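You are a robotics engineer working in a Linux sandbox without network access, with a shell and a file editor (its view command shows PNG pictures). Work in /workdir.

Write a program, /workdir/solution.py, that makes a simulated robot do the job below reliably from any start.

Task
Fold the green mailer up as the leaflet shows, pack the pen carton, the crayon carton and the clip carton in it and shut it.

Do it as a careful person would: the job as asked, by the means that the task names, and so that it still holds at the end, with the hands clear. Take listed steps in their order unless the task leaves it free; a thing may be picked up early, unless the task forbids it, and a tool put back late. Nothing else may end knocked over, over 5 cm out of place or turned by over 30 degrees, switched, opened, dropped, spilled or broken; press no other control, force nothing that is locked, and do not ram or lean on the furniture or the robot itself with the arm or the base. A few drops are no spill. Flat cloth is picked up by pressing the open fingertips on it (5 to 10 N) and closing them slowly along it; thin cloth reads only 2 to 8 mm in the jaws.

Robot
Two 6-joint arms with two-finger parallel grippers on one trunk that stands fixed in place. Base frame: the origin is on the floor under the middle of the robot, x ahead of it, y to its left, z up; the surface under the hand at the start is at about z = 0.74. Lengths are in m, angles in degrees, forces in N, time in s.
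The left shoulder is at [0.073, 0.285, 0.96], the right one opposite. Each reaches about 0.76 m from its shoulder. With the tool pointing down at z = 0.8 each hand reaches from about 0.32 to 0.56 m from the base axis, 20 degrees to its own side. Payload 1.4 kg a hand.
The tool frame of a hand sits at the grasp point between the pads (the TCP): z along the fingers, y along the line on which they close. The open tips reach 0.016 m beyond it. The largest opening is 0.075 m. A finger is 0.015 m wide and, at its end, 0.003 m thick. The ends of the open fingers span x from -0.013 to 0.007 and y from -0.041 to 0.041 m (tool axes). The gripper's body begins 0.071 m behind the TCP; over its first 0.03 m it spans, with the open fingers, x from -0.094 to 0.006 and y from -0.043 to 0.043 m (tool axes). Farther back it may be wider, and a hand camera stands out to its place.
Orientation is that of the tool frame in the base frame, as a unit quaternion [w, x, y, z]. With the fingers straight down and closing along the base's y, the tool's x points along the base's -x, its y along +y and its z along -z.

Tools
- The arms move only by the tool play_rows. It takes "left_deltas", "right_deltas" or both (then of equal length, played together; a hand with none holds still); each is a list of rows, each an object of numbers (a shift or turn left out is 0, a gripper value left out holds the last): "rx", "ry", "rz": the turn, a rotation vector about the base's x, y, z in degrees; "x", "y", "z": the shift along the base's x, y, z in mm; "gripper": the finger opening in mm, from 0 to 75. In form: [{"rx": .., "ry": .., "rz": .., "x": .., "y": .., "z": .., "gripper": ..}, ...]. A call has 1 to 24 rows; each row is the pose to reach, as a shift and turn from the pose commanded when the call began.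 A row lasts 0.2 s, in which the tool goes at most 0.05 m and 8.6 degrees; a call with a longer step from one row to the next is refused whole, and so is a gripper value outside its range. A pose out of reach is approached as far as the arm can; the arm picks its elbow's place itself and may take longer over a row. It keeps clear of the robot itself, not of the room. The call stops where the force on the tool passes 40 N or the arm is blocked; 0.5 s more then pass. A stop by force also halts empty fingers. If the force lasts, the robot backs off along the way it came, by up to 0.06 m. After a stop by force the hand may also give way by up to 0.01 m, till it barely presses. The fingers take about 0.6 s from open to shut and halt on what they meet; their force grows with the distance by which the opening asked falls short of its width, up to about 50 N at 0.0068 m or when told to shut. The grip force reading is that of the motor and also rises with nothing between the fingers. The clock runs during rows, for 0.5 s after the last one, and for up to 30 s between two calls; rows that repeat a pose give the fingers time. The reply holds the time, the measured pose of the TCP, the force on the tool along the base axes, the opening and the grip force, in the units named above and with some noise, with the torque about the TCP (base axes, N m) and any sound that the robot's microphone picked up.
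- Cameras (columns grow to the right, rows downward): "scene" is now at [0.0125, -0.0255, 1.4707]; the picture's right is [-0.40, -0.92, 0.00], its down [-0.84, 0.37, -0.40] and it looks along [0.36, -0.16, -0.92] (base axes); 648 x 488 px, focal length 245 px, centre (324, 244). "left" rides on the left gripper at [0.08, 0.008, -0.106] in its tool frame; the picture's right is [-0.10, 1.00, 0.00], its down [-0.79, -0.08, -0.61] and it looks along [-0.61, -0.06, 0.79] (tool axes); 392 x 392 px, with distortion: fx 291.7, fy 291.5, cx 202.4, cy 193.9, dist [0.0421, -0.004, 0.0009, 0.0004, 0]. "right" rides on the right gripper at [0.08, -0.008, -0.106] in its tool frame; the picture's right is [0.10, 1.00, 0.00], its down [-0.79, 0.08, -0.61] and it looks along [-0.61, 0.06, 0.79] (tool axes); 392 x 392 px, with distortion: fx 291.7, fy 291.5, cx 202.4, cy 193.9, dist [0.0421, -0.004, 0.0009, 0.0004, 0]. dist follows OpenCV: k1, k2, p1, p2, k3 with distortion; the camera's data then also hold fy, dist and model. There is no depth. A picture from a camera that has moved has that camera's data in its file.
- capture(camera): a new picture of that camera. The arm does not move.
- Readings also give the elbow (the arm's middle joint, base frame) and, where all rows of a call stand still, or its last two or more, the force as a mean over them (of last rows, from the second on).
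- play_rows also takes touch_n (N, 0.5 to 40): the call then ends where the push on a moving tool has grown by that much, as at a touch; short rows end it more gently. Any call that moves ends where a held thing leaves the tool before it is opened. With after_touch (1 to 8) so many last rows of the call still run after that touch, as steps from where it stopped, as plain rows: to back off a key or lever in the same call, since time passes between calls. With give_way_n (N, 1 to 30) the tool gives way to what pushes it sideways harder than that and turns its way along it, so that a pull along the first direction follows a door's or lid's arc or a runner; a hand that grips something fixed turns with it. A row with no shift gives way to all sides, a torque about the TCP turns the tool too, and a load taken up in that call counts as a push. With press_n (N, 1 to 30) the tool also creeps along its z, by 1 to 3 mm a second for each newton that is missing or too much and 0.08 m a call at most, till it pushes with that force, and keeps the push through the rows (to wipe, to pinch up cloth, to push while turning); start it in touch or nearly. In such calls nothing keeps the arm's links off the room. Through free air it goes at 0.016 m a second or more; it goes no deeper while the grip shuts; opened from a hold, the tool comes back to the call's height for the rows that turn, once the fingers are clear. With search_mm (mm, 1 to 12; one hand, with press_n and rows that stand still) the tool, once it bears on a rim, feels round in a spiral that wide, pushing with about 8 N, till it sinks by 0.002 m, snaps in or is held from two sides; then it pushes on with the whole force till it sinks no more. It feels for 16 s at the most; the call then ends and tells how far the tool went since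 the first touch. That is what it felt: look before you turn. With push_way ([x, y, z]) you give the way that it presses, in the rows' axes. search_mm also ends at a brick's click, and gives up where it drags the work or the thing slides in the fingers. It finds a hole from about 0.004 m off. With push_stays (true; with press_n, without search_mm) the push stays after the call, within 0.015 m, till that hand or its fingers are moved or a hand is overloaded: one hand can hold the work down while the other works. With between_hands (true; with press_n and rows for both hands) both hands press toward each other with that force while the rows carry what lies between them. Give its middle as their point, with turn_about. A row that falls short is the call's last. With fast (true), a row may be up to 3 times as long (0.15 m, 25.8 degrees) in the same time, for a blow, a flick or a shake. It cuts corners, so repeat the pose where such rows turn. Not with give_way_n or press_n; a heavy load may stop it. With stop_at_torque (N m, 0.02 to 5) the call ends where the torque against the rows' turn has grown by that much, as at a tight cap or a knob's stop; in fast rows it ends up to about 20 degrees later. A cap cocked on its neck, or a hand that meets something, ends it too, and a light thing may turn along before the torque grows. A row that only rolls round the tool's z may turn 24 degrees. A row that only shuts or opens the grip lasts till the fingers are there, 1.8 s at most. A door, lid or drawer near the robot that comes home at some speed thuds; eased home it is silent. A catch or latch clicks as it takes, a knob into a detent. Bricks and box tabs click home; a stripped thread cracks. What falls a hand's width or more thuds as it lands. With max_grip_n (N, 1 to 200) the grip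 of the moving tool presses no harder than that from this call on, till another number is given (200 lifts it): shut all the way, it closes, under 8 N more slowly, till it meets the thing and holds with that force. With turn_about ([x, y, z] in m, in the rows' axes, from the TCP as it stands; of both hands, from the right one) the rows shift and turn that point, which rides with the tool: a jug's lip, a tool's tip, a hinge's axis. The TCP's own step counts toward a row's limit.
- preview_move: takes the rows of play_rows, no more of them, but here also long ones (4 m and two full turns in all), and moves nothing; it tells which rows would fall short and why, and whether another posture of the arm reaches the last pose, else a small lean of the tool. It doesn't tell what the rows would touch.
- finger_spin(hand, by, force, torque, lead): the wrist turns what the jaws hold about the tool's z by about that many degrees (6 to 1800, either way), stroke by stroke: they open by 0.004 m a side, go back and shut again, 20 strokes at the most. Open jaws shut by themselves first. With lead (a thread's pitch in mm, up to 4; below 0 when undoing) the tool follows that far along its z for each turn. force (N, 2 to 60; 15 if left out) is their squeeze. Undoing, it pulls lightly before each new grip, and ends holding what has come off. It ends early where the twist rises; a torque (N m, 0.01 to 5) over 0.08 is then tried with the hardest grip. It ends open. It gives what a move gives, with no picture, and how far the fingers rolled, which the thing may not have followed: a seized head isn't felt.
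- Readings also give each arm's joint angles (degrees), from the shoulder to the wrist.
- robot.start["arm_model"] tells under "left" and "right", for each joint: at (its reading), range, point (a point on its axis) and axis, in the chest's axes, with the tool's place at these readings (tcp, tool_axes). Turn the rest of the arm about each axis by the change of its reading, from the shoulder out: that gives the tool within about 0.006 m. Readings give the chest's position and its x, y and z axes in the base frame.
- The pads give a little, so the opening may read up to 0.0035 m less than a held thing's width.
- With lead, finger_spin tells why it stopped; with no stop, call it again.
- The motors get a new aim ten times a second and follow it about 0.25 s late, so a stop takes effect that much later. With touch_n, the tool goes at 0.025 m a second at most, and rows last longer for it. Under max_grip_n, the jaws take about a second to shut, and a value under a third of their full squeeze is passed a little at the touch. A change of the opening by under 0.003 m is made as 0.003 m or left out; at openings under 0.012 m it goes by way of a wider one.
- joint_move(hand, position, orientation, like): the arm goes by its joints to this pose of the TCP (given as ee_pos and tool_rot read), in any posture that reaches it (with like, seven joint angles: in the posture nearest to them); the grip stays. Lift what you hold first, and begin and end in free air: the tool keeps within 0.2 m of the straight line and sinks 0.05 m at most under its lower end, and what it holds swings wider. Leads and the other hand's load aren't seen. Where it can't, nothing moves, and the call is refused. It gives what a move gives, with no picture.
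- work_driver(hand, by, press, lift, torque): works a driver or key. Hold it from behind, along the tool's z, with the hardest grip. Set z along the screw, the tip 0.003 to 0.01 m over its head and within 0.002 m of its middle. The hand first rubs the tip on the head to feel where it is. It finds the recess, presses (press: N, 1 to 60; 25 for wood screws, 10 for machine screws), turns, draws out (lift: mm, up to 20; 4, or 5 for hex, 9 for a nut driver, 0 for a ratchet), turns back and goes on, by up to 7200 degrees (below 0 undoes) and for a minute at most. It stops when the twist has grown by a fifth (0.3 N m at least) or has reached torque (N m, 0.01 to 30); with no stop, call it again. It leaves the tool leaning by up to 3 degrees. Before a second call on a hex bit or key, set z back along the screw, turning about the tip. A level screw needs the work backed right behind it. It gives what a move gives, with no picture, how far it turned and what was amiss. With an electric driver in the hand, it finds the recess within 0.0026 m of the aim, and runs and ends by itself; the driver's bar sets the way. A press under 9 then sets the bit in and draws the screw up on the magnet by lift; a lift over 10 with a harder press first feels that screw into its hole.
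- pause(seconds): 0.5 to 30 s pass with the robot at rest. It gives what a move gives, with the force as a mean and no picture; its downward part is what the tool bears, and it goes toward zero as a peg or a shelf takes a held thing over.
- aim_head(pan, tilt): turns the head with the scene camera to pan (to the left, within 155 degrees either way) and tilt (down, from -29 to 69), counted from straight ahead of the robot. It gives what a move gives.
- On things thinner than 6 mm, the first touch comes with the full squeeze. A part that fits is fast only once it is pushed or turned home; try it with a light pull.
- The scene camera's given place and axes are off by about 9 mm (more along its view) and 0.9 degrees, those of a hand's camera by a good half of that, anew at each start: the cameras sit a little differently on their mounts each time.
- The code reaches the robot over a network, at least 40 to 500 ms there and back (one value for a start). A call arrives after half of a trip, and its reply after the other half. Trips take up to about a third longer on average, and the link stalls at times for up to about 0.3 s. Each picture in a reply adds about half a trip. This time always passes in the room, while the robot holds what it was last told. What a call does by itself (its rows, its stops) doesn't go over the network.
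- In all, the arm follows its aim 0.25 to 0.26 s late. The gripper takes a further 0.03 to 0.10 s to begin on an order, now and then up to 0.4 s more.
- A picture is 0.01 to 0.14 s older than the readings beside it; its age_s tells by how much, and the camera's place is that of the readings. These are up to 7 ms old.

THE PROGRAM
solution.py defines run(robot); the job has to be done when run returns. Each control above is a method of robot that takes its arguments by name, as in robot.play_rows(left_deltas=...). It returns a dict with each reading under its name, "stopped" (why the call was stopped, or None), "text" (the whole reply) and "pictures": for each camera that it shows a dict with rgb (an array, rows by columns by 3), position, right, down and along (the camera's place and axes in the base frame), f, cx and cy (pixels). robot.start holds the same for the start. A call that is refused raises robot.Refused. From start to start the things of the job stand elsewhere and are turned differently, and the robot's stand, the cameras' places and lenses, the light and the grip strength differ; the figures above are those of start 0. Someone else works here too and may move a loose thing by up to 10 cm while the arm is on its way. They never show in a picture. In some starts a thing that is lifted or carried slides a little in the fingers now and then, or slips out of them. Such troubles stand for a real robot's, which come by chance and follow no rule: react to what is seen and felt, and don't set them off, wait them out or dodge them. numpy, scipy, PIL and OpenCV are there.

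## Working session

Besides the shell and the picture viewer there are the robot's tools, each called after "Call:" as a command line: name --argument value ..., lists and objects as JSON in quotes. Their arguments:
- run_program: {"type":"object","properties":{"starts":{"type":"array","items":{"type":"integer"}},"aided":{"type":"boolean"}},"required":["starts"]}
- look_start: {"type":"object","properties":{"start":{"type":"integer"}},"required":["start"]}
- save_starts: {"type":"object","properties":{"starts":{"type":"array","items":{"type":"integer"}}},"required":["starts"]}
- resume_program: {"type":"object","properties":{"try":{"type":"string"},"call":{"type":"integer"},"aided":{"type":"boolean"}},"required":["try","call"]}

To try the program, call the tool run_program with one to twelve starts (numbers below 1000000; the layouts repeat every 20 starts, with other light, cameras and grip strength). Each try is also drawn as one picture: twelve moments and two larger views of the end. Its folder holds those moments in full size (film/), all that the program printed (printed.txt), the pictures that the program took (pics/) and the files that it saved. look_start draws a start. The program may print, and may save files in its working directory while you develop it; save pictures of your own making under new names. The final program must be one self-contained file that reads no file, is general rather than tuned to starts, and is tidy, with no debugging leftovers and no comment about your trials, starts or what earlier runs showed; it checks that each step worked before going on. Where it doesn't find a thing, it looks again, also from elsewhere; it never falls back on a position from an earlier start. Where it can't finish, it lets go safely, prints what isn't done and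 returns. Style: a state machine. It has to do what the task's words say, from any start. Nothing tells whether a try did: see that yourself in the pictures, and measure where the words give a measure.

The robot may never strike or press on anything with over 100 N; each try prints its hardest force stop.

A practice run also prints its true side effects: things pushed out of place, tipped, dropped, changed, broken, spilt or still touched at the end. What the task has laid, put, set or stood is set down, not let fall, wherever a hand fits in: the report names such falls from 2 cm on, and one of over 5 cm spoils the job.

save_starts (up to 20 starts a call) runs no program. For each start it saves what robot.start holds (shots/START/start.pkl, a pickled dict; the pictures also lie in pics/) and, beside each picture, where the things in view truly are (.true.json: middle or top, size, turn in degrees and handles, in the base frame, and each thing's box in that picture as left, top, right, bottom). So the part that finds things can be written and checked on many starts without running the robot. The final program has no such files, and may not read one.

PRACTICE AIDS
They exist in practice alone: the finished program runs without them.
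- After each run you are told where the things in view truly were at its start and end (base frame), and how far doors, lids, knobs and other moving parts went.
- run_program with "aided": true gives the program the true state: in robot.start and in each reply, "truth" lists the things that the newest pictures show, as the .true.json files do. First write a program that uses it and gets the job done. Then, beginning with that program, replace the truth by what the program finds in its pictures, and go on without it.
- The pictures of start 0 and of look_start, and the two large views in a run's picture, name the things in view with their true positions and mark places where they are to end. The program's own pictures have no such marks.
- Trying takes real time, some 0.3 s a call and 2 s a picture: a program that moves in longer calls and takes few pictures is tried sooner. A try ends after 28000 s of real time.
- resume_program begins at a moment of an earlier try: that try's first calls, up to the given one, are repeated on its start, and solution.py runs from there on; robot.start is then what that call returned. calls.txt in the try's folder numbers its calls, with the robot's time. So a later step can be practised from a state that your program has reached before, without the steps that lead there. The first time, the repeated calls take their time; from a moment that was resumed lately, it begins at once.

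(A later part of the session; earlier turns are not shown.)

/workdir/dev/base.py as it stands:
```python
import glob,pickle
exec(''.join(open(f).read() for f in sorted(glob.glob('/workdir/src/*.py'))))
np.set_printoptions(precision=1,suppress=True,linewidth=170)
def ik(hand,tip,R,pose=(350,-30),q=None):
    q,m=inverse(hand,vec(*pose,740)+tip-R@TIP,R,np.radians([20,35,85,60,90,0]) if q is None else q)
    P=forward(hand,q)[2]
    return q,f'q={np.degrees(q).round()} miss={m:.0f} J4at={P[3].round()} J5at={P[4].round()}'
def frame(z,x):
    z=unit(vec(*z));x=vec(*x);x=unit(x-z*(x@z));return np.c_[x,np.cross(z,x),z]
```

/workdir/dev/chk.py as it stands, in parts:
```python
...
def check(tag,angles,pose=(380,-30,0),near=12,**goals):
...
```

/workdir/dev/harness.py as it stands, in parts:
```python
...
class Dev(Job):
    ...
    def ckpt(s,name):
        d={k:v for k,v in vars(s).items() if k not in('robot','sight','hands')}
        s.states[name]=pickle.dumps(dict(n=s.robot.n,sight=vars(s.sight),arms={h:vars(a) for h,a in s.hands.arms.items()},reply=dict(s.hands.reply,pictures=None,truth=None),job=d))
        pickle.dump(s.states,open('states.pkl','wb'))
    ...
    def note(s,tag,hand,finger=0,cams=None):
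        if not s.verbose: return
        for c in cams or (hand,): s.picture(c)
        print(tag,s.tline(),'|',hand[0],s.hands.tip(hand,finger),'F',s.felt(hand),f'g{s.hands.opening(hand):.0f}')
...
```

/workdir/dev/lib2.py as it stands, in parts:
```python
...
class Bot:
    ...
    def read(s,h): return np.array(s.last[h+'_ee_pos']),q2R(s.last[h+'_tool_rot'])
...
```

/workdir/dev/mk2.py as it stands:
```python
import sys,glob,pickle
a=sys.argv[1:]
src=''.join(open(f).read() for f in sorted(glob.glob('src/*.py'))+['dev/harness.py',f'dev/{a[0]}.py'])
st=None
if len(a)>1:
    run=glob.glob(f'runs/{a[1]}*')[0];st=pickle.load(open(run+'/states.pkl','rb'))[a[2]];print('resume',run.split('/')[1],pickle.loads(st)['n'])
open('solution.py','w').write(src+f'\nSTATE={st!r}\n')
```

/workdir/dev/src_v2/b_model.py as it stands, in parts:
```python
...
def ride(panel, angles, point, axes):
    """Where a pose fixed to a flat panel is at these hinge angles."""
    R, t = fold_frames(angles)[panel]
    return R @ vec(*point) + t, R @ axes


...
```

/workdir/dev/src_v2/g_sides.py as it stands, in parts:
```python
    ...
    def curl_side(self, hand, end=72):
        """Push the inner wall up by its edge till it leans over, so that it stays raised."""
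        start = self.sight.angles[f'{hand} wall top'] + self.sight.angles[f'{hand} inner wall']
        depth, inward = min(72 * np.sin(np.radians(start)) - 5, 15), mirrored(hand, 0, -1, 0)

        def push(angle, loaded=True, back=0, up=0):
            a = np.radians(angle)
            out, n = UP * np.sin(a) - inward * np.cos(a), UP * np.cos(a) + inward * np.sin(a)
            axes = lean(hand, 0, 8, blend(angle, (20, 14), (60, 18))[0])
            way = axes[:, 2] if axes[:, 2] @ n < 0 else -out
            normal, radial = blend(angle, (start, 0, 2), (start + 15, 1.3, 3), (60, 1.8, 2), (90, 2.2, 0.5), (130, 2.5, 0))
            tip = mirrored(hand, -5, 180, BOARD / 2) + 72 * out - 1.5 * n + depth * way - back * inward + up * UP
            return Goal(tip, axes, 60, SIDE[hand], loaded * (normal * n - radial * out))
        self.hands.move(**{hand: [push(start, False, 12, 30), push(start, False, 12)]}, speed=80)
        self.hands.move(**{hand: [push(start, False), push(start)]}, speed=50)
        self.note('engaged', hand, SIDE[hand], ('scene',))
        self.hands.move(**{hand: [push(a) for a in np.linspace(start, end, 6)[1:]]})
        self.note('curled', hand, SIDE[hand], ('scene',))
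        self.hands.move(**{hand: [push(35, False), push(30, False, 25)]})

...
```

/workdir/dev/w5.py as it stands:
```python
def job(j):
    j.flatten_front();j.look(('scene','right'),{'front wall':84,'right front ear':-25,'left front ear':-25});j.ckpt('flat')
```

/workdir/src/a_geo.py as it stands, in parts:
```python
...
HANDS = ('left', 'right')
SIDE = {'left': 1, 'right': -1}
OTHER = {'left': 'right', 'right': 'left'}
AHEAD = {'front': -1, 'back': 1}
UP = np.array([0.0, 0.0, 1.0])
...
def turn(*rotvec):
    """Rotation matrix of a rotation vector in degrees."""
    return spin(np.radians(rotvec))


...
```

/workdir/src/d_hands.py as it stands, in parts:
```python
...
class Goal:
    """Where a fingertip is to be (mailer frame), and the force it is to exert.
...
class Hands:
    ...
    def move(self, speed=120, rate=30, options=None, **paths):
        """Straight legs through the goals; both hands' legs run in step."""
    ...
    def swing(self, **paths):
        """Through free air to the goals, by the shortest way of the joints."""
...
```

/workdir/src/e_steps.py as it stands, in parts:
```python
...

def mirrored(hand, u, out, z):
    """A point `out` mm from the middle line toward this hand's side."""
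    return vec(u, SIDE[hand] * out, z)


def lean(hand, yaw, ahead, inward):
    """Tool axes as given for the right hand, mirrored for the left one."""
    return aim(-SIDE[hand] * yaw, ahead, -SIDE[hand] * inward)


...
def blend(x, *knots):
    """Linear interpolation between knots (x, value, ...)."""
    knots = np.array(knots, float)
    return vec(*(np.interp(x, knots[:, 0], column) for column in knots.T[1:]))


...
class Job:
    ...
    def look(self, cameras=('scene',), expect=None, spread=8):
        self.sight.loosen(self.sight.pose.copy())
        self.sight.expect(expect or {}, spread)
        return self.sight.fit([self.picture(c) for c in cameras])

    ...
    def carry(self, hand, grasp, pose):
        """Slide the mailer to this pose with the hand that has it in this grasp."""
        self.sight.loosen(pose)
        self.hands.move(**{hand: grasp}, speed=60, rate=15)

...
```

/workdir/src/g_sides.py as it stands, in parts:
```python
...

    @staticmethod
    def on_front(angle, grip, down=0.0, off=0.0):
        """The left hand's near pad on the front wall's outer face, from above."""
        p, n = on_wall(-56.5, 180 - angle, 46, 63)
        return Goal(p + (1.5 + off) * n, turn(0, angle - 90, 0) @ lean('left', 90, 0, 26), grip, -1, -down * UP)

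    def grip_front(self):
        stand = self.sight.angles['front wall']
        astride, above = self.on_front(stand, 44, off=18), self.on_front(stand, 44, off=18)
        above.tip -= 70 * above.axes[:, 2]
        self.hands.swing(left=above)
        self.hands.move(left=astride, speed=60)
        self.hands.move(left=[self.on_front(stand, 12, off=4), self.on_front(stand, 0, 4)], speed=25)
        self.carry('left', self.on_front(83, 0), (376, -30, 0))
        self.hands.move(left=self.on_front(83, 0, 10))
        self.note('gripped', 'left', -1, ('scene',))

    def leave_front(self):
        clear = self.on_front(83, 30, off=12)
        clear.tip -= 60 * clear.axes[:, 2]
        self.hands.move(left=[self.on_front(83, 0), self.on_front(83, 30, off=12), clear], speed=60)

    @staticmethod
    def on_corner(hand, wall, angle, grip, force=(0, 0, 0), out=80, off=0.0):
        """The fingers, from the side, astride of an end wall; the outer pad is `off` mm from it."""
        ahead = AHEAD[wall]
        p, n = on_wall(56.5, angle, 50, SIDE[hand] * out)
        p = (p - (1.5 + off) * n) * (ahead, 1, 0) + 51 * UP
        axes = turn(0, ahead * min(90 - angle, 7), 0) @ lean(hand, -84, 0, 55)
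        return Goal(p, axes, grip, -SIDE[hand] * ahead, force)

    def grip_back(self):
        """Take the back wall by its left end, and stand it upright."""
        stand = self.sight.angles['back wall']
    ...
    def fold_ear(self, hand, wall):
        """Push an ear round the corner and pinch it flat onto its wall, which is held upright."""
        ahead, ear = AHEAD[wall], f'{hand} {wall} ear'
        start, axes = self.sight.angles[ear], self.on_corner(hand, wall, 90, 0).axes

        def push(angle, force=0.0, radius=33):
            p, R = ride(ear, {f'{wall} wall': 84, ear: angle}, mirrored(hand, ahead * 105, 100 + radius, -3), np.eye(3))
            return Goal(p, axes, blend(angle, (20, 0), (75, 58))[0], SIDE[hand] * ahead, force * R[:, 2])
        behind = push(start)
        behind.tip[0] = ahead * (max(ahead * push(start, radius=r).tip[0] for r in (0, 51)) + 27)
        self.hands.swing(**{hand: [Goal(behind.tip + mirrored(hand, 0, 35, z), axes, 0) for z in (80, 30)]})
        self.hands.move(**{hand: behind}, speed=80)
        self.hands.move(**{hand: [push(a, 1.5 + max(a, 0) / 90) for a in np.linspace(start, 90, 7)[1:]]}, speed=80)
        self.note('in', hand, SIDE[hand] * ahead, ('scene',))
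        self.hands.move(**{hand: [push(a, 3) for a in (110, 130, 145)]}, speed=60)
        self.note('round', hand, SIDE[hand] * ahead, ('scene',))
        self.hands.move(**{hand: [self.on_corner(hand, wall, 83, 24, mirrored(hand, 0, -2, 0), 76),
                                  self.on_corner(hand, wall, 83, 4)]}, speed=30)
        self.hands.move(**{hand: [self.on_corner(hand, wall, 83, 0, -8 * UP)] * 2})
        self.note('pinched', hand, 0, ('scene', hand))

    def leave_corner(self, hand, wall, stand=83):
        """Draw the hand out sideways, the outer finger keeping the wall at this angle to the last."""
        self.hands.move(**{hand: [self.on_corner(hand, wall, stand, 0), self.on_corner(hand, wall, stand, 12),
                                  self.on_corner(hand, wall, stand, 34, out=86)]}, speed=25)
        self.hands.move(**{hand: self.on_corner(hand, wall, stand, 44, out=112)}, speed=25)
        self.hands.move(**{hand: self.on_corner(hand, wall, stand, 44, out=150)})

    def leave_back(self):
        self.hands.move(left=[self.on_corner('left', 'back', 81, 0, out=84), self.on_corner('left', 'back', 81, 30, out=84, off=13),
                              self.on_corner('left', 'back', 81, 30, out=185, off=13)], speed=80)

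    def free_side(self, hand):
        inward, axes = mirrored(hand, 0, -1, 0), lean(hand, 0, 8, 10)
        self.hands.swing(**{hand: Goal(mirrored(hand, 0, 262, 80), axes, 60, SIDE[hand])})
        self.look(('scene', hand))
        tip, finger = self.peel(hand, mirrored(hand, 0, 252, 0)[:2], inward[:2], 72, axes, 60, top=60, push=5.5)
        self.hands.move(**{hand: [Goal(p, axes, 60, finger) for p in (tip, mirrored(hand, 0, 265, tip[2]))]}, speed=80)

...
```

```bash
cd /workdir; python - <<'E'
s=open('src/g_sides.py').read()
s=s.replace("""@ lean(hand, -84, 0, 55)
        return Goal(p, axes, grip, -SIDE[hand] * ahead, force)""","""@ lean(hand, *CORNER_TILT[wall])
        return Goal(p, axes, grip, -SIDE[hand], force)""")
s=s.replace("[0], SIDE[hand] * ahead, force * R[:, 2])","[0], SIDE[hand], force * R[:, 2])").replace("hand, SIDE[hand] * ahead, ('scene',))","hand, SIDE[hand], ('scene',))")
open('src/g_sides.py','w').write(s)
s=open('src/e_steps.py').read()
s=s.replace("\ndef mirrored(","\nCORNER_TILT = {'front': (90, 0, 52), 'back': (-84, 0, 55)}\n\n\ndef mirrored(",1)
open('src/e_steps.py','w').write(s)
E
cat > dev/k13.py <<'E'
exec(open('dev/chk.py').read())
J=Job.__new__(Job)
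A={'front wall':84,'back wall':84,'lid':-13}
for h in HANDS:
  for w in AHEAD: g=J.on_corner(h,w,83,20);print(h,w,g.axes[:,1]*g.finger)
for pose in ((385,-45,3),(376,-30,0),(376,0,0),(376,60,0)):
  for h in HANDS:
    check(f'{pose} {h} fear',A,pose,-1,**{h:Goal(mirrored(h,-124,165,80),lean(h,90,0,52),0)})
    check(f'{pose} {h} c',A,pose,-1,**{h:J.on_corner(h,'front',83,20,out=76),OTHER[h]:J.on_corner(OTHER[h],'front',83,0,-8*UP)})
    check(f'{pose} {h} b',A,pose,-1,**{h:J.on_corner(h,'back',83,20,out=76),OTHER[h]:J.on_corner(OTHER[h],'back',83,0,-8*UP)})
  check(f'{pose} g',A,pose,-1,right=J.on_corner('right','front',83,50,out=70),left=J.on_front(83,0,10))
E
python dev/k13.py
```

```text
left front [-1.  -0.  -0.1]
left back [ 1.  -0.1 -0. ]
right front [-1.   0.  -0.1]
right back [ 1.   0.1 -0. ]
(385, -45, 3) left fear: [l robot22]
(385, -45, 3) left c: [l] [r] gap 110/110 (tip-tip)
(385, -45, 3) left b: [l J6lim6 bodyz22] [r bodyz22] gap 137/137 (tip-tip)
(385, -45, 3) right fear: [r J6lim10]
(385, -45, 3) right c: [r] [l] gap 103/103 (tip-tip)
(385, -45, 3) right b: [r bodyz22] [l J6lim7 bodyz22] gap 132/132 (tip-tip)
(385, -45, 3) g: [r] [l] gap 77/77 (corner-corner)
(376, -30, 0) left fear: [l robot25]
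(376, -30, 0) left c: [l] [r] gap 110/110 (tip-tip)
(376, -30, 0) left b: [l bodyz22] [r bodyz22] gap 137/137 (tip-tip)
(376, -30, 0) right fear: [r]
(376, -30, 0) right c: [r] [l] gap 103/103 (tip-tip)
(376, -30, 0) right b: [r bodyz22] [l bodyz22] gap 132/132 (tip-tip)
(376, -30, 0) g: [r] [l] gap 77/77 (corner-corner)
(376, 0, 0) left fear: [l robot25]
(376, 0, 0) left c: [l] [r] gap 110/110 (tip-tip)
(376, 0, 0) left b: [l bodyz22] [r bodyz22] gap 137/137 (tip-tip)
(376, 0, 0) right fear: [r]
(376, 0, 0) right c: [r] [l] gap 103/103 (tip-tip)
(376, 0, 0) right b: [r bodyz22] [l bodyz22] gap 132/132 (tip-tip)
(376, 0, 0) g: [r] [l] gap 77/77 (corner-corner)
(376, 60, 0) left fear: [l J6lim9 robot25]
(376, 60, 0) left c: [l] [r] gap 110/110 (tip-tip)
(376, 60, 0) left b: [l bodyz22] [r J6lim8 bodyz22] gap 137/137 (tip-tip)
(376, 60, 0) right fear: [r]
(376, 60, 0) right c: [r] [l] gap 103/103 (tip-tip)
(376, 60, 0) right b: [r J6lim7 bodyz22] [l bodyz22] gap 132/132 (tip-tip)
(376, 60, 0) g: [r] [l] gap 77/77 (corner-corner)
```

```bash
cd /workdir; cat > dev/w6.py <<'E'
def job(j):
    j.fold_ear('right','front');j.leave_front();j.look();j.ckpt('rf')
    j.fold_ear('left','front');j.leave_corner('left','front');j.look();j.ckpt('lf')
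    j.grip_back();j.leave_corner('right','front',91);j.look();j.ckpt('gb')
    j.fold_ear('right','back');j.leave_back();j.look();j.ckpt('rb')
    j.fold_ear('left','back');j.leave_corner('right','back');j.look(('scene','right'));j.ckpt('ears')
E
sed -i 's/^def job(j):$/def job(j):\n    j.verbose=True/' dev/w6.py; python dev/mk2.py w6 074 gf
```

```text
resume 074_start8 179
```

Call:
resume_program --try "074_start8" --call 179 --aided true

```text
start 8: the program ran to its end; ended at 347 s after 67 calls; force stops 0; side effects: pen mailer back is still touched; pen mailer left dust is still touched; pen mailer left back ear is still touched; picture: runs/076_start8/film.png
truly, at the start (base frame, m): green mailer middle [0.373, -0.047, 0.741], turned -86.0 degrees; pen carton middle [0.566, 0.187, 0.748], turned -64.0 degrees; green mailer inside top [0.377, -0.047, 0.743], turned -86.0 degrees; crayon carton middle [0.404, 0.281, 0.748], turned -97.0 degrees; clip carton middle [0.422, -0.38, 0.749], turned -116.0 degrees; green mailer right front ear middle [0.291, -0.179, 0.741], turned to -0.0 degrees (shut 90.0, open 0.0); green mailer front wall middle [0.28, -0.054, 0.741], turned to 0.0 degrees (shut 90.0, open 0.0); green mailer right outer wall middle [0.383, -0.187, 0.741], turned to -0.0 degrees (shut 90.0, open 0.0); green mailer right wall top middle [0.386, -0.226, 0.741], turned to 0.0 degrees (shut 90.0, open 0.0); green mailer right inner wall middle [0.389, -0.265, 0.741], turned to 0.0 degrees (shut 90.0, open 0.0); green mailer right back ear middle [0.473, -0.165, 0.741], turned to 0.0 degrees (shut 90.0, open 0.0); green mailer back wall middle [0.466, -0.04, 0.741], turned to -0.0 degrees (shut 90.0, open 0.0); green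 mailer left front ear middle [0.272, 0.071, 0.741], turned to -0.0 degrees (shut 90.0, open 0.0); green mailer left outer wall middle [0.363, 0.093, 0.741], turned to -0.0 degrees (shut 90.0, open 0.0); green mailer right lid wing middle [0.565, -0.152, 0.741], turned to 0.0 degrees (shut 90.0, open 0.0); green mailer left back ear middle [0.455, 0.085, 0.741], turned to 0.0 degrees (shut 90.0, open 0.0)
truly, at the end (base frame, m): green mailer middle [0.387, -0.051, 0.742], turned -95.0 degrees; pen carton middle [0.574, 0.1, 0.748], turned -52.0 degrees; green mailer inside top [0.391, -0.051, 0.743], turned -95.0 degrees; crayon carton middle [0.403, 0.281, 0.748], turned -96.0 degrees; clip carton middle [0.422, -0.38, 0.749], turned -116.0 degrees; green mailer left back ear middle [0.449, 0.019, 0.777], turned to 172.0 degrees (shut 90.0, open 0.0); green mailer right back ear middle [0.413, -0.147, 0.778], turned to 103.5 degrees (shut 90.0, open 0.0); green mailer left lid wing middle [0.475, 0.061, 0.866], turned to 1.6 degrees (shut 90.0, open 0.0); green mailer right outer wall middle [0.375, -0.19, 0.742], turned to 0.2 degrees (shut 90.0, open 0.0); green mailer right wall top middle [0.372, -0.23, 0.742], turned to -0.0 degrees (shut 90.0, open 0.0); green mailer right lid wing middle [0.449, -0.174, 0.868], turned to 16.0 degrees (shut 90.0, open 0.0); green mailer left outer wall middle [0.399, 0.089, 0.742], turned to 0.1 degrees (shut 90.0, open 0.0); green mailer left front ear middle [0.363, 0.049, 0.777], turned to 96.5 degrees (shut 90.0, open 0.0); green mailer right front ear middle [0.347, -0.142, 0.777], turned to 103.2 degrees (shut 90.0, open 0.0); green mailer right inner wall middle [0.368, -0.269, 0.742], turned to -0.0 degrees (shut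 90.0, open 0.0); green mailer back wall middle [0.446, -0.056, 0.778], turned to 86.1 degrees (shut 90.0, open 0.0)
truly, parts that move: green mailer right front ear turns from 90 (shut) to 0 (open) degrees: -0 at the start, -33.5 to 172 on the way, 103.2 at the end; green mailer front wall turns from 90 (shut) to 0 (open) degrees: 0 at the start, 0 to 91.5 on the way, 91.5 at the end; green mailer right outer wall turns from 90 (shut) to 0 (open) degrees: -0 at the start, -0 to 0.3 on the way, 0.2 at the end; green mailer right wall top turns from 90 (shut) to 0 (open) degrees: 0 at the start, 0 to 0 on the way, -0 at the end; green mailer right inner wall turns from 90 (shut) to 0 (open) degrees: 0 at the start, 0 to 0 on the way, -0 at the end; green mailer right back ear turns from 90 (shut) to 0 (open) degrees: 0 at the start, -1 to 172 on the way, 103.5 at the end; green mailer back wall turns from 90 (shut) to 0 (open) degrees: -0 at the start, -0 to 86.9 on the way, 86.1 at the end; green mailer left front ear turns from 90 (shut) to 0 (open) degrees: -0 at the start, -33.9 to 172 on the way, 96.5 at the end
in bw=68 fw=83 lfe=-34 rfe=90 @384,-39,-2 | r [ -34.9 -101.3   54.3] F [ 0.7  2.9 -2.3] g58
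round bw=68 fw=83 lfe=-34 rfe=160 @384,-39,-2 | r [-50.8 -74.   51.4] F [-0.6  3.3 -3.4] g58
pinched bw=68 fw=83 lfe=-34 rfe=172 @383,-40,-2 | r [-59.3 -76.5  53.3] F [-0.1 -0.2 -9.2] g6
  look bw=68 fw=83 lfe=-34 rfe=172 @383,-40,-2 | est [375.7 -28.1   0. ] 0.9 lid~-13 tf~-4 rlw~21
in bw=68 fw=83 lfe=94 rfe=172 @383,-41,-2 | l [-28.2 100.9  56.2] F [ 0.6 -3.9 -2.3] g58
round bw=68 fw=83 lfe=153 rfe=172 @383,-41,-2 | l [-50.6  69.5  51.1] F [-0.9 -0.6 -1.4] g58
pinched bw=68 fw=83 lfe=172 rfe=172 @383,-42,-2 | l [-64.5  76.9  51.2] F [-0.1  1.2 -6.4] g6
  look fw=83 lfe=97 rfe=172 @383,-41,-1 | est [375.4 -29.1   0.6] 0.95 bw~69 lid~-15 tf~-5 rlw~21
astride bw=68 fw=83 lfe=97 lid=-13 rfe=172 @382,-41,-1 | l [103.8  85.5  53.5] F [-0.  -1.6 -1.2] g60
gripped bw=85 fw=82 lbe=-4 lfe=97 lid=-12 rfe=172 @385,-43,-2 | l [62.1 83.7 46.1] F [ 0.  -0.1 -4.8] g3
  look bw=85 lfe=97 rfe=104 @382,-41,-4 | est [375.4 -28.4  -2. ] 0.96 fw~83 lid~-11 tf~-4 rlw~20
in bw=87 lbe=2 lfe=97 rbe=82 rfe=103 rlw=20 @377,-38,-7 | r [  31.8 -106.5   52.3] F [ 0.3  4.5 -0.4] g58
round bw=86 lfe=97 lid=-12 rbe=162 rfe=103 rlw=20 @381,-40,-5 | r [ 47.  -76.8  52.1] F [ 2.6  3.3 -0.7] g58
pinched bw=85 lfe=97 lid=-17 rbe=172 rfe=103 rlw=17 @382,-41,-4 | r [ 58.4 -78.   50.8] F [ 0.4 -1.7 -4.6] g6
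  look bw=85 lid=-18 rbe=172 rfe=103 rlw=16 @385,-42,-4 | est [377.6 -29.5  -2.6] 0.99 fw~83 tf~-2 lfe~97
in bw=86 lbe=65 lfe=97 lid=-15 rbe=172 rfe=103 rlw=17 @379,-46,-1 | l [ 34.2 107.7  51.8] F [ 0.2 -4.8 -0.9] g58
round bw=86 lbe=142 lfe=97 lid=-15 rbe=172 rfe=103 rlw=16 @386,-52,-4 | l [51.1 82.7 50.4] F [ 1.5 -4.9 -0.9] g58
pinched bw=86 lbe=172 lfe=96 llw=2 lid=-16 rbe=172 rfe=103 rlw=16 @388,-51,-4 | l [60.9 79.9 50.5] F [ 1.3  0.  -4. ] g4
  look bw=86 lbe=172 lfe=96 llw=2 rbe=104 rfe=103 rlw=16 @387,-51,-5 | est [380.3 -38.1  -2.9] 0.9 fw~87 lid~-14 tf~-3
```

```bash
cd /workdir
python - <<'E'
s=open('src/g_sides.py').read()
i=s.index("    def free_side")
s=s[:i]+'''    @staticmethod
    def on_side(hand, outer, total, radius, tilt, grip, force=0.0, drag=0.0):
        """The inner finger on an inner wall, which is folded over its outer wall by `total`."""
        top = np.clip(total - 35, total * 0.4, 95)
        angles = {f'{hand} outer wall': outer, f'{hand} wall top': top, f'{hand} inner wall': total - top}
        p, R = ride(f'{hand} inner wall', angles, mirrored(hand, -8, 183 + radius, 0), np.eye(3))
        return Goal(p, lean(hand, 0, 15, tilt), grip, -SIDE[hand], force * R[:, 2] + drag * SIDE[hand] * R[:, 1])

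    def raise_side(self, hand, grasp, pivot):
        """While the other hand rocks the mailer about the line `pivot` mm from its middle, get under a side flap."""
        holder, axes = OTHER[hand], lean(hand, 0, 15, 48)
        R, on_table = turn(4.5 * SIDE[hand], 0, 0), mirrored(holder, 0, pivot, 0)
        rocked = Goal(on_table + R @ (grasp.tip - on_table) + 2 * UP, R @ grasp.axes, grasp.grip, grasp.finger)
        self.hands.swing(**{hand: Goal(mirrored(hand, -8, 280, 70), axes, 0)})
        self.hands.move(**{hand: Goal(mirrored(hand, -8, 270, 14), axes, 0), holder: rocked}, speed=80)
        self.note('rocked', hand, 0, ('scene',))
        self.hands.move(**{hand: [Goal(mirrored(hand, -8, out, 9), axes, 0) for out in (262, 232)]}, speed=60)
        self.hands.move(**{hand: self.on_side(hand, 12, 0, 52, 48, 0, 0.7), holder: grasp}, speed=40)
        self.note('under', hand, 0, ('scene',))
        self.hands.move(**{hand: [self.on_side(hand, *step) for step in (
            (30, 0, 48, 48, 0, 1.2), (55, 0, 42, 48, 0, 1.3), (78, 0, 40, 48, 0, 1.3), (90, 15, 38, 48, 25, 1.7))]}, speed=80)
        self.note('up', hand, 0, ('scene',))

    def fold_side(self, hand):
        """Roll the inner wall over the ears and pinch it home."""
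        self.hands.move(**{hand: [self.on_side(hand, 90, 50, 38, 48, 55, 1.8),
                                  self.on_side(hand, 90, 75, 40, 42, 62, 2, 0.5)]}, speed=80)
        self.look()
        for step in ((95, 45, 24, 58, 2.2, 1), (115, 52, 8, 57, 2, 1.2), (140, 58, 0, 48, 2, 1.2),
                     (160, 61, 0, 32, 1.5, 1), (172, 62, 0, 18, 1, 1), (180, 62, 0, 0)):
            self.hands.move(**{hand: self.on_side(hand, 90, *step)}, speed=60)
            self.note(str(step[0]), hand, -SIDE[hand], ('scene',))
'''
open('src/g_sides.py','w').write(s)
E
cat > dev/w7.py <<'E'
def job(j):
    j.verbose=True;H=j.hands
    g=j.on_corner('left','back',91,0,-10*UP);H.move(left=g);j.look()
    j.raise_side('right',g,252);j.look();j.ckpt('up')
    j.fold_side('right');j.look(('scene','right'));j.ckpt('right')
E
python dev/mk2.py w7 076 ears
```

```text
resume 076_start8 246
```

Call:
resume_program --try "076_start8" --call 246 --aided true

```text
start 8: the program ran to its end; ended at 372 s after 20 calls; force stops 1, the hardest at 41 N; side effects: pen mailer back is still touched; pen mailer left dust is still touched; pen mailer left back ear is still touched; pen mailer right inner is still touched; picture: runs/077_start8/film.png
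truly, at the start (base frame, m): green mailer middle [0.373, -0.047, 0.741], turned -86.0 degrees; pen carton middle [0.566, 0.187, 0.748], turned -64.0 degrees; green mailer inside top [0.377, -0.047, 0.743], turned -86.0 degrees; crayon carton middle [0.404, 0.281, 0.748], turned -97.0 degrees; clip carton middle [0.422, -0.38, 0.749], turned -116.0 degrees; green mailer right front ear middle [0.291, -0.179, 0.741], turned to -0.0 degrees (shut 90.0, open 0.0); green mailer front wall middle [0.28, -0.054, 0.741], turned to 0.0 degrees (shut 90.0, open 0.0); green mailer right outer wall middle [0.383, -0.187, 0.741], turned to -0.0 degrees (shut 90.0, open 0.0); green mailer right wall top middle [0.386, -0.226, 0.741], turned to 0.0 degrees (shut 90.0, open 0.0); green mailer right inner wall middle [0.389, -0.265, 0.741], turned to 0.0 degrees (shut 90.0, open 0.0); green mailer right back ear middle [0.473, -0.165, 0.741], turned to 0.0 degrees (shut 90.0, open 0.0); green mailer back wall middle [0.466, -0.04, 0.741], turned to -0.0 degrees (shut 90.0, open 0.0); green mailer left front ear middle [0.272, 0.071, 0.741], turned to -0.0 degrees (shut 90.0, open 0.0); green mailer left outer wall middle [0.363, 0.093, 0.741], turned to -0.0 degrees (shut 90.0, open 0.0); green mailer right lid wing middle [0.565, -0.152, 0.741], turned to 0.0 degrees (shut 90.0, open 0.0); green mailer left back ear middle [0.455, 0.085, 0.741], turned to 0.0 degrees (shut 90.0, open 0.0)
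truly, at the end (base frame, m): green mailer middle [0.4, -0.045, 0.742], turned -93.0 degrees; pen carton middle [0.574, 0.1, 0.748], turned -52.0 degrees; green mailer inside top [0.404, -0.045, 0.743], turned -93.0 degrees; crayon carton middle [0.403, 0.281, 0.748], turned -96.0 degrees; clip carton middle [0.422, -0.38, 0.749], turned -116.0 degrees; green mailer right wall top middle [0.395, -0.145, 0.816], turned to 65.3 degrees (shut 90.0, open 0.0); green mailer left back ear middle [0.457, 0.027, 0.777], turned to 172.0 degrees (shut 90.0, open 0.0); green mailer right inner wall middle [0.397, -0.108, 0.828], turned to 7.1 degrees (shut 90.0, open 0.0); green mailer right outer wall middle [0.395, -0.148, 0.778], turned to 90.2 degrees (shut 90.0, open 0.0); green mailer left lid wing middle [0.475, 0.07, 0.868], turned to 2.2 degrees (shut 90.0, open 0.0); green mailer right front ear middle [0.363, -0.137, 0.777], turned to 103.5 degrees (shut 90.0, open 0.0); green mailer right back ear middle [0.427, -0.141, 0.777], turned to 103.4 degrees (shut 90.0, open 0.0); green mailer right lid wing middle [0.462, -0.114, 0.869], turned to 169.7 degrees (shut 90.0, open 0.0); green mailer left front ear middle [0.374, 0.053, 0.777], turned to 96.5 degrees (shut 90.0, open 0.0); green mailer left outer wall middle [0.408, 0.095, 0.742], turned to 0.3 degrees (shut 90.0, open 0.0); green mailer back wall middle [0.456, -0.048, 0.779], turned to 90.8 degrees (shut 90.0, open 0.0)
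truly, parts that move: green mailer right front ear turns from 90 (shut) to 0 (open) degrees: -0 at the start, -32 to 172 on the way, 103.5 at the end; green mailer front wall turns from 90 (shut) to 0 (open) degrees: 0 at the start, 0 to 91.5 on the way, 89.2 at the end; green mailer right outer wall turns from 90 (shut) to 0 (open) degrees: -0 at the start, -0 to 90.8 on the way, 90.2 at the end; green mailer right wall top turns from 90 (shut) to 0 (open) degrees: 0 at the start, 0 to 65.3 on the way, 65.3 at the end; green mailer right inner wall turns from 90 (shut) to 0 (open) degrees: 0 at the start, 0 to 11.9 on the way, 7.1 at the end; green mailer right back ear turns from 90 (shut) to 0 (open) degrees: 0 at the start, -1 to 172 on the way, 103.4 at the end; green mailer back wall turns from 90 (shut) to 0 (open) degrees: -0 at the start, -0 to 92.5 on the way, 90.8 at the end; green mailer left front ear turns from 90 (shut) to 0 (open) degrees: -0 at the start, -33.9 to 172 on the way, 96.5 at the end
  look bw=92 lbe=172 lfe=96 rbe=104 rfe=103 rlw=16 @389,-53,-4 | est [382.8 -40.2  -2.1] 0.97 fw~88 lid~-13 tf~-4
rocked bw=92 lbe=172 lfe=96 low=3 lid=-15 @394,-58,-4 tilt3 | r [ -10.6 -269.6   12.3] F [ 0.3  1.  -0.5] g0
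under bw=92 lbe=172 lfe=96 lid=-15 riw=7 row=7 rwt=7 @398,-48,-4 | r [  -5.9 -239.8   25. ] F [ 0.5  3.7 -0.4] g0
up bw=92 lbe=172 lfe=96 llw=3 rbe=103 rfe=103 rlw=90 row=91 rwt=3 @398,-51,-4 | r [  -5.8 -107.1  106.7] F [ 1.3  5.5 -2.8] g25
  look bw=92 lbe=172 lfe=96 llw=3 rbe=103 rfe=103 rlw=90 row=91 rwt=3 @398,-51,-4 | est [391.1 -37.5  -1.6] 0.89 fw~83 lid~-16 tf~-6
  look bw=92 lbe=172 lfe=96 llw=3 rbe=109 rfe=109 riw=10 rlw=171 row=91 rwt=55 @402,-44,-4 | est [395.  -30.9  -1.4] 0.92 fw~81 lid~-15 tf~-4
95 bw=92 lbe=172 lfe=96 llw=4 rbe=107 rfe=107 riw=12 rlw=172 row=91 rwt=60 @402,-44,-3 | r [ -6.5 -77.8  83.8] F [  4.1  12.3 -20.7] g57
115 bw=92 lbe=172 lfe=96 llw=3 rbe=104 rfe=104 riw=12 rlw=172 row=91 rwt=62 @402,-44,-3 | r [ -6.3 -77.4  82.8] F [  4.7   8.1 -26.4] g56
140 bw=92 lbe=172 lfe=96 llw=3 rbe=104 rfe=104 riw=9 rlw=172 row=90 rwt=64 @402,-44,-3 | r [ -7.  -78.8  78.2] F [  6.2   4.4 -32.2] g48
  !! 266 {'stopped in row 3 (right hand)': 'the force on the tool passed its limit at 41 N (the readings are from after the stop); the commanded pose is now the measured one'}
TROUBLE a move was broken off: stopped in row 3 (right hand): the force on the tool passed its limit at 41 N (the readings are from after the stop); the commanded pose is now the measured one
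```

```bash
cd /workdir
cat > dev/w7.py <<'E'
def job(j):
    j.verbose=True;H=j.hands
    g=j.on_corner('left','back',76,0,-10*UP);H.move(left=g);j.look()
    j.raise_side('right',g,252);H.move(left=j.on_corner('left','back',86,0,-10*UP));j.look();j.ckpt('up')
    j.fold_side('right');j.look(('scene','right'));j.ckpt('right')
E
sed -i 's/min(90 - angle, 7)/min(90 - angle, 12)/' src/g_sides.py; python dev/mk2.py w7 076 ears
```

```text
resume 076_start8 246
```

Call:
resume_program --try "076_start8" --call 246 --aided true

```text
start 8: the program ran to its end; ended at 377 s after 28 calls; force stops 0; side effects: pen mailer back is still touched; pen mailer left dust is still touched; pen mailer left back ear is still touched; pen mailer right side is still touched; pen mailer right inner is still touched; pen mailer right dust is still touched; picture: runs/078_start8/film.png
truly, at the start (base frame, m): green mailer middle [0.373, -0.047, 0.741], turned -86.0 degrees; pen carton middle [0.566, 0.187, 0.748], turned -64.0 degrees; green mailer inside top [0.377, -0.047, 0.743], turned -86.0 degrees; crayon carton middle [0.404, 0.281, 0.748], turned -97.0 degrees; clip carton middle [0.422, -0.38, 0.749], turned -116.0 degrees; green mailer right front ear middle [0.291, -0.179, 0.741], turned to -0.0 degrees (shut 90.0, open 0.0); green mailer front wall middle [0.28, -0.054, 0.741], turned to 0.0 degrees (shut 90.0, open 0.0); green mailer right outer wall middle [0.383, -0.187, 0.741], turned to -0.0 degrees (shut 90.0, open 0.0); green mailer right wall top middle [0.386, -0.226, 0.741], turned to 0.0 degrees (shut 90.0, open 0.0); green mailer right inner wall middle [0.389, -0.265, 0.741], turned to 0.0 degrees (shut 90.0, open 0.0); green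 mailer right back ear middle [0.473, -0.165, 0.741], turned to 0.0 degrees (shut 90.0, open 0.0); green mailer back wall middle [0.466, -0.04, 0.741], turned to -0.0 degrees (shut 90.0, open 0.0); green mailer left front ear middle [0.272, 0.071, 0.741], turned to -0.0 degrees (shut 90.0, open 0.0); green mailer left outer wall middle [0.363, 0.093, 0.741], turned to -0.0 degrees (shut 90.0, open 0.0); green mailer right lid wing middle [0.565, -0.152, 0.741], turned to 0.0 degrees (shut 90.0, open 0.0); green mailer left back ear middle [0.455, 0.085, 0.741], turned to 0.0 degrees (shut 90.0, open 0.0)
truly, at the end (base frame, m): green mailer middle [0.407, -0.055, 0.743], turned -91.0 degrees; green mailer inside top [0.411, -0.055, 0.744], turned -91.0 degrees; crayon carton middle [0.403, 0.281, 0.748], turned -96.0 degrees; clip carton middle [0.422, -0.38, 0.749], turned -116.0 degrees; green mailer right wall top middle [0.406, -0.156, 0.815], turned to 97.7 degrees (shut 90.0, open 0.0); green mailer right inner wall middle [0.406, -0.129, 0.788], turned to 40.9 degrees (shut 90.0, open 0.0); green mailer right outer wall middle [0.406, -0.159, 0.779], turned to 89.1 degrees (shut 90.0, open 0.0); green mailer left back ear middle [0.464, 0.018, 0.777], turned to 172.0 degrees (shut 90.0, open 0.0); green mailer right front ear middle [0.374, -0.154, 0.779], turned to 91.2 degrees (shut 90.0, open 0.0); green mailer left lid wing middle [0.506, 0.061, 0.857], turned to 11.7 degrees (shut 90.0, open 0.0); green mailer right lid wing middle [0.486, -0.154, 0.872], turned to 78.3 degrees (shut 90.0, open 0.0); green mailer left outer wall middle [0.41, 0.085, 0.743], turned to 0.3 degrees (shut 90.0, open 0.0); green mailer left front ear middle [0.378, 0.042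, 0.779], turned to 96.5 degrees (shut 90.0, open 0.0); green mailer back wall middle [0.466, -0.056, 0.778], turned to 86.6 degrees (shut 90.0, open 0.0); green mailer left wall top middle [0.41, 0.125, 0.743], turned to 0.4 degrees (shut 90.0, open 0.0); green mailer lid middle [0.508, -0.057, 0.854], turned to -39.9 degrees (shut 90.0, open 0.0)
truly, parts that move: green mailer right front ear turns from 90 (shut) to 0 (open) degrees: -0 at the start, -0 to 103.5 on the way, 91.2 at the end; green mailer front wall turns from 90 (shut) to 0 (open) degrees: 0 at the start, 0 to 89.2 on the way, 89.1 at the end; green mailer right outer wall turns from 90 (shut) to 0 (open) degrees: -0 at the start, -0 to 90.6 on the way, 89.1 at the end; green mailer right wall top turns from 90 (shut) to 0 (open) degrees: 0 at the start, 0 to 97.9 on the way, 97.7 at the end; green mailer right inner wall turns from 90 (shut) to 0 (open) degrees: 0 at the start, 0 to 43.7 on the way, 40.9 at the end; green mailer right back ear turns from 90 (shut) to 0 (open) degrees: 0 at the start, 0 to 103.5 on the way, 90.5 at the end; green mailer back wall turns from 90 (shut) to 0 (open) degrees: -0 at the start, -0 to 89.7 on the way, 86.6 at the end; green mailer left front ear turns from 90 (shut) to 0 (open) degrees: -0 at the start, -0 to 96.5 on the way, 96.5 at the end
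  look bw=80 lbe=172 lfe=96 llw=2 lid=-15 rbe=104 rfe=103 rlw=16 @391,-54,-5 | est [384.7 -41.3  -2.6] 0.93 fw~88 tf~-2
rocked bw=79 fw=89 lbe=172 lfe=96 low=2 lid=-15 @398,-59,-4 tilt4 | r [ -10.2 -269.9   12.9] F [ 0.4  1.1 -0.7] g0
under bw=82 fw=89 lbe=172 lfe=96 lid=-15 rfe=103 riw=6 row=8 rwt=7 @403,-49,-5 | r [  -6.7 -237.9   25.2] F [ 0.2  2.9 -0. ] g0
up bw=82 lbe=172 lfe=96 lid=-15 rbe=104 rfe=103 riw=5 rlw=16 row=90 rwt=6 @402,-51,-5 | r [  -8.4 -101.8  108.3] F [ 1.   3.3 -2.4] g24
  look bw=90 lbe=172 lfe=96 rbe=103 rfe=103 riw=6 rlw=16 row=91 rwt=8 @401,-54,-5 | est [394.7 -40.9  -2.6] 0.79 fw~83 lid~-13 tf~-4
  look bw=89 lbe=172 lfe=96 rbe=103 rfe=103 riw=10 rlw=18 row=91 rwt=55 @403,-55,-3 | est [397.  -41.7  -1.4] 0.88 fw~82 lid~-14 tf~-4
95 bw=87 lbe=172 lfe=96 llw=7 rbe=103 rfe=103 riw=10 rlw=47 row=91 rwt=75 @407,-55,-2 | r [  3.3 -64.8  80.8] F [ 0.4  5.3 -9.9] g57
115 bw=87 fw=89 lbe=172 lfe=96 llw=11 rbe=103 rfe=103 riw=8 rlw=80 row=91 rwt=88 @407,-55,-1 | r [ 15.2 -51.7  71.7] F [-0.9  2.3 -8.4] g57
140 bw=87 fw=89 lbe=172 lfe=96 llw=12 rbe=103 rfe=104 riw=18 rlw=89 row=91 rwt=90 @407,-55,-1 | r [ 26.5 -53.6  62.7] F [  0.3   1.4 -15.1] g48
160 bw=87 lbe=172 lfe=96 llw=11 rbe=90 rfe=92 riw=42 rlw=73 row=89 rwt=98 @407,-55,-1 tilt1 | r [ 27.8 -73.8  49.3] F [  1.4   2.6 -20.7] g36
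172 bw=87 lbe=172 lfe=96 llw=12 rbe=90 rfe=91 riw=44 rlw=76 row=89 rwt=98 @407,-55,-1 tilt1 | r [ 28.6 -74.6  48.9] F [  2.6   3.2 -25.2] g34
180 bw=87 lbe=172 lfe=96 llw=12 rbe=90 rfe=91 riw=41 rlw=78 row=89 rwt=98 @407,-55,-1 tilt1 | r [ 28.6 -72.   49.3] F [  2.4   4.  -23.9] g34
  look bw=87 lbe=172 lfe=96 llw=12 lid=-40 rbe=90 rfe=91 riw=41 rlw=78 row=89 rwt=98 @407,-55,-1 tilt1 | est [401.2 -42.6   1.1] 0.82 fw~82 tf~-3
```

```bash
cd /workdir; python - <<'E'
s=open('src/g_sides.py').read()
s=s.replace("""mirrored(hand, -8, 183 + radius, 0), np.eye(3))
        return Goal(p, lean(hand, 0, 15, tilt),""","""mirrored(hand, -3, 183 + radius, 0), np.eye(3))
        return Goal(p, lean(hand, 0, blend(tilt, (30, 31), (48, 20))[0], tilt),""")
s=s.replace("holder, axes = OTHER[hand], lean(hand, 0, 15, 48)","holder, axes = OTHER[hand], lean(hand, 0, 20, 48)")
open('src/g_sides.py','w').write(s)
E
cat > dev/k13.py <<'E'
exec(open('dev/chk.py').read())
J=Job.__new__(Job)
for pose in ((376,-30,0),(403,-55,-3)):
 for h in ('right','left')[:1+(pose[0]==376)]:
  for st in ((12,0,52,48,0,.7),(55,0,42,48,0,1.3),(90,15,38,48,25,1.7),(90,50,38,48,55,1.8),(90,75,40,42,62,2,.5),(90,95,45,24,58,2.2,1),(90,115,52,8,57,2,1.2),(90,140,58,0,48,2,1.2),(90,172,62,0,18,1,1)):
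    A={'front wall':88,'back wall':88,'lid':-13,f'{h} lid wing':20,**{f'{a} {b} ear':95 for a in HANDS for b in AHEAD},f'{h} outer wall':st[0],f'{h} wall top':min(st[1]*.8,95),f'{h} inner wall':st[1]-min(st[1]*.8,95)}
    check(f'{h} {st[:2]}',A,pose,10,**{h:J.on_side(h,*st),OTHER[h]:(J.on_corner('left','back',88,0,-10*UP) if h=='right' else J.on_side('right',90,180,62,0,0))})
E
python dev/k13.py | sed 's/\[l [^]]*bw:0[^]]*\]//; s/ tip[+-]1>[a-z]*:[0-9]*//g' | cut -c1-230
```

```text
right (12, 0): [r f+1>riw:2 f-1>riw:0]  gap 270/268 (tip-tip)
right (55, 0): [r f+1>riw:0 f-1>riw:3]  gap 225/223 (tip-tip)
right (90, 15): [r f+1>riw:10]  gap 163/161 (tip-tip)
right (90, 50): [r]  gap 143/142 (tip-tip)
right (90, 75): [r body>rlw:7]  gap 130/130 (tip-tip)
right (90, 95): [r f-1>row:6]  gap 121/121 (tip-tip)
right (90, 115): [r f+1>riw:9 f-1>rfe:10 f-1>row:3 f-1>rwt:5]  gap 117/117 (tip-tip)
right (90, 140): [r f+1>riw:6 f-1>rbe:9 f-1>rfe:7 f-1>riw:8 f-1>row:1 f-1>rwt:3]  gap 122/122 (tip-tip)
right (90, 172): [r body>row:10 body>rwt:9 f+1>fw:8 f+1>rbe:7 f+1>rfe:7 f+1>riw:1 f-1>rbe:7 f-1>rfe:5 f-1>riw:6 f-1>row:0 f-1>rwt:1]  gap 137/137 (tip-tip)
left (12, 0): [l f+1>liw:0 f-1>liw:2] [r f+1>fw:8 f+1>rbe:0 f+1>rfe:0 f-1>fw:8 f-1>rbe:0 f-1>rfe:0] gap 290/289 (root-J5m)
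left (55, 0): [l f+1>liw:3 f-1>liw:0] [r f+1>fw:8 f+1>rbe:0 f+1>rfe:0 f-1>fw:8 f-1>rbe:0 f-1>rfe:0] gap 216/211 (tip-corner)
left (90, 15): [l f-1>liw:10] [r f+1>fw:8 f+1>rbe:0 f+1>rfe:0 f-1>fw:8 f-1>rbe:0 f-1>rfe:0] gap 144/141 (tip-corner)
left (90, 50): [l] [r f+1>fw:8 f+1>rbe:0 f+1>rfe:0 f-1>fw:8 f-1>rbe:0 f-1>rfe:0] gap 138/138 (root-J5m)
left (90, 75): [l body>llw:7] [r f+1>fw:8 f+1>rbe:0 f+1>rfe:0 f-1>fw:8 f-1>rbe:0 f-1>rfe:0] gap 125/125 (root-J5m)
left (90, 95): [l f+1>low:6] [r f+1>fw:8 f+1>rbe:0 f+1>rfe:0 f-1>fw:8 f-1>rbe:0 f-1>rfe:0] gap 98/98 (root-J5m)
left (90, 115): [l f+1>lfe:10 f+1>low:3 f+1>lwt:5 f-1>liw:9] [r f+1>fw:8 f+1>rbe:0 f+1>rfe:0 f-1>fw:8 f-1>rbe:0 f-1>rfe:0] gap 59/58 (J5m-J5m)
left (90, 140): [l f+1>lbe:9 f+1>lfe:7 f+1>liw:8 f+1>low:1 f+1>lwt:3 f-1>liw:6] [r f+1>fw:8 f+1>rbe:0 f+1>rfe:0 f-1>fw:8 f-1>rbe:0 f-1>rfe:0] gap 30/30 (J5m-J5m)
left (90, 172): [l body>low:10 body>lwt:9 f+1>lbe:7 f+1>lfe:5 f+1>liw:6 f+1>low:0 f+1>lwt:1 f-1>fw:8 f-1>lbe:7 f-1>lfe:7 f-1>liw:1] [r f+1>fw:8 f+1>rbe:0 f+1>rfe:0 f-1>fw:8 f-1>rbe:0 f-1>rfe:0] gap 43/43 (J5m-J5m)
right (12, 0): [r f+1>riw:2 f-1>riw:0]  gap 270/268 (tip-tip)
right (55, 0): [r f+1>riw:0 f-1>riw:3]  gap 225/223 (tip-tip)
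right (90, 15): [r f+1>riw:10]  gap 163/161 (tip-tip)
right (90, 50): [r]  gap 143/141 (tip-tip)
right (90, 75): [r body>rlw:7]  gap 130/129 (tip-tip)
right (90, 95): [r f-1>row:6]  gap 121/121 (tip-tip)
right (90, 115): [r f+1>riw:9 f-1>rfe:10 f-1>row:3 f-1>rwt:5]  gap 117/117 (tip-tip)
right (90, 140): [r f+1>riw:6 f-1>rbe:9 f-1>rfe:7 f-1>riw:8 f-1>row:1 f-1>rwt:3]  gap 122/122 (tip-tip)
right (90, 172): [r body>row:10 body>rwt:9 f+1>fw:8 f+1>rbe:7 f+1>rfe:7 f+1>riw:1 f-1>rbe:7 f-1>rfe:5 f-1>riw:6 f-1>row:0 f-1>rwt:1]  gap 137/137 (tip-tip)
```

```bash
cd /workdir; sed -i 's/blend(tilt, (30, 31), (48, 20))/blend(tilt, (30, 32), (48, 24))/; s/lean(hand, 0, 20, 48)/lean(hand, 0, 24, 48)/' src/g_sides.py
cat > dev/w7.py <<'E'
def job(j):
    j.verbose=True;H=j.hands
    j.carry('left',j.on_corner('left','back',76,0),(372,-35,0))
    g=j.on_corner('left','back',76,0,-10*UP);H.move(left=g);j.look()
    j.raise_side('right',g,252);H.move(left=j.on_corner('left','back',85,0,-10*UP));j.look();j.ckpt('up')
    j.fold_side('right');j.look(('scene','right'));j.ckpt('right')
E
python dev/mk2.py w7 076 ears
```

```text
resume 076_start8 246
```

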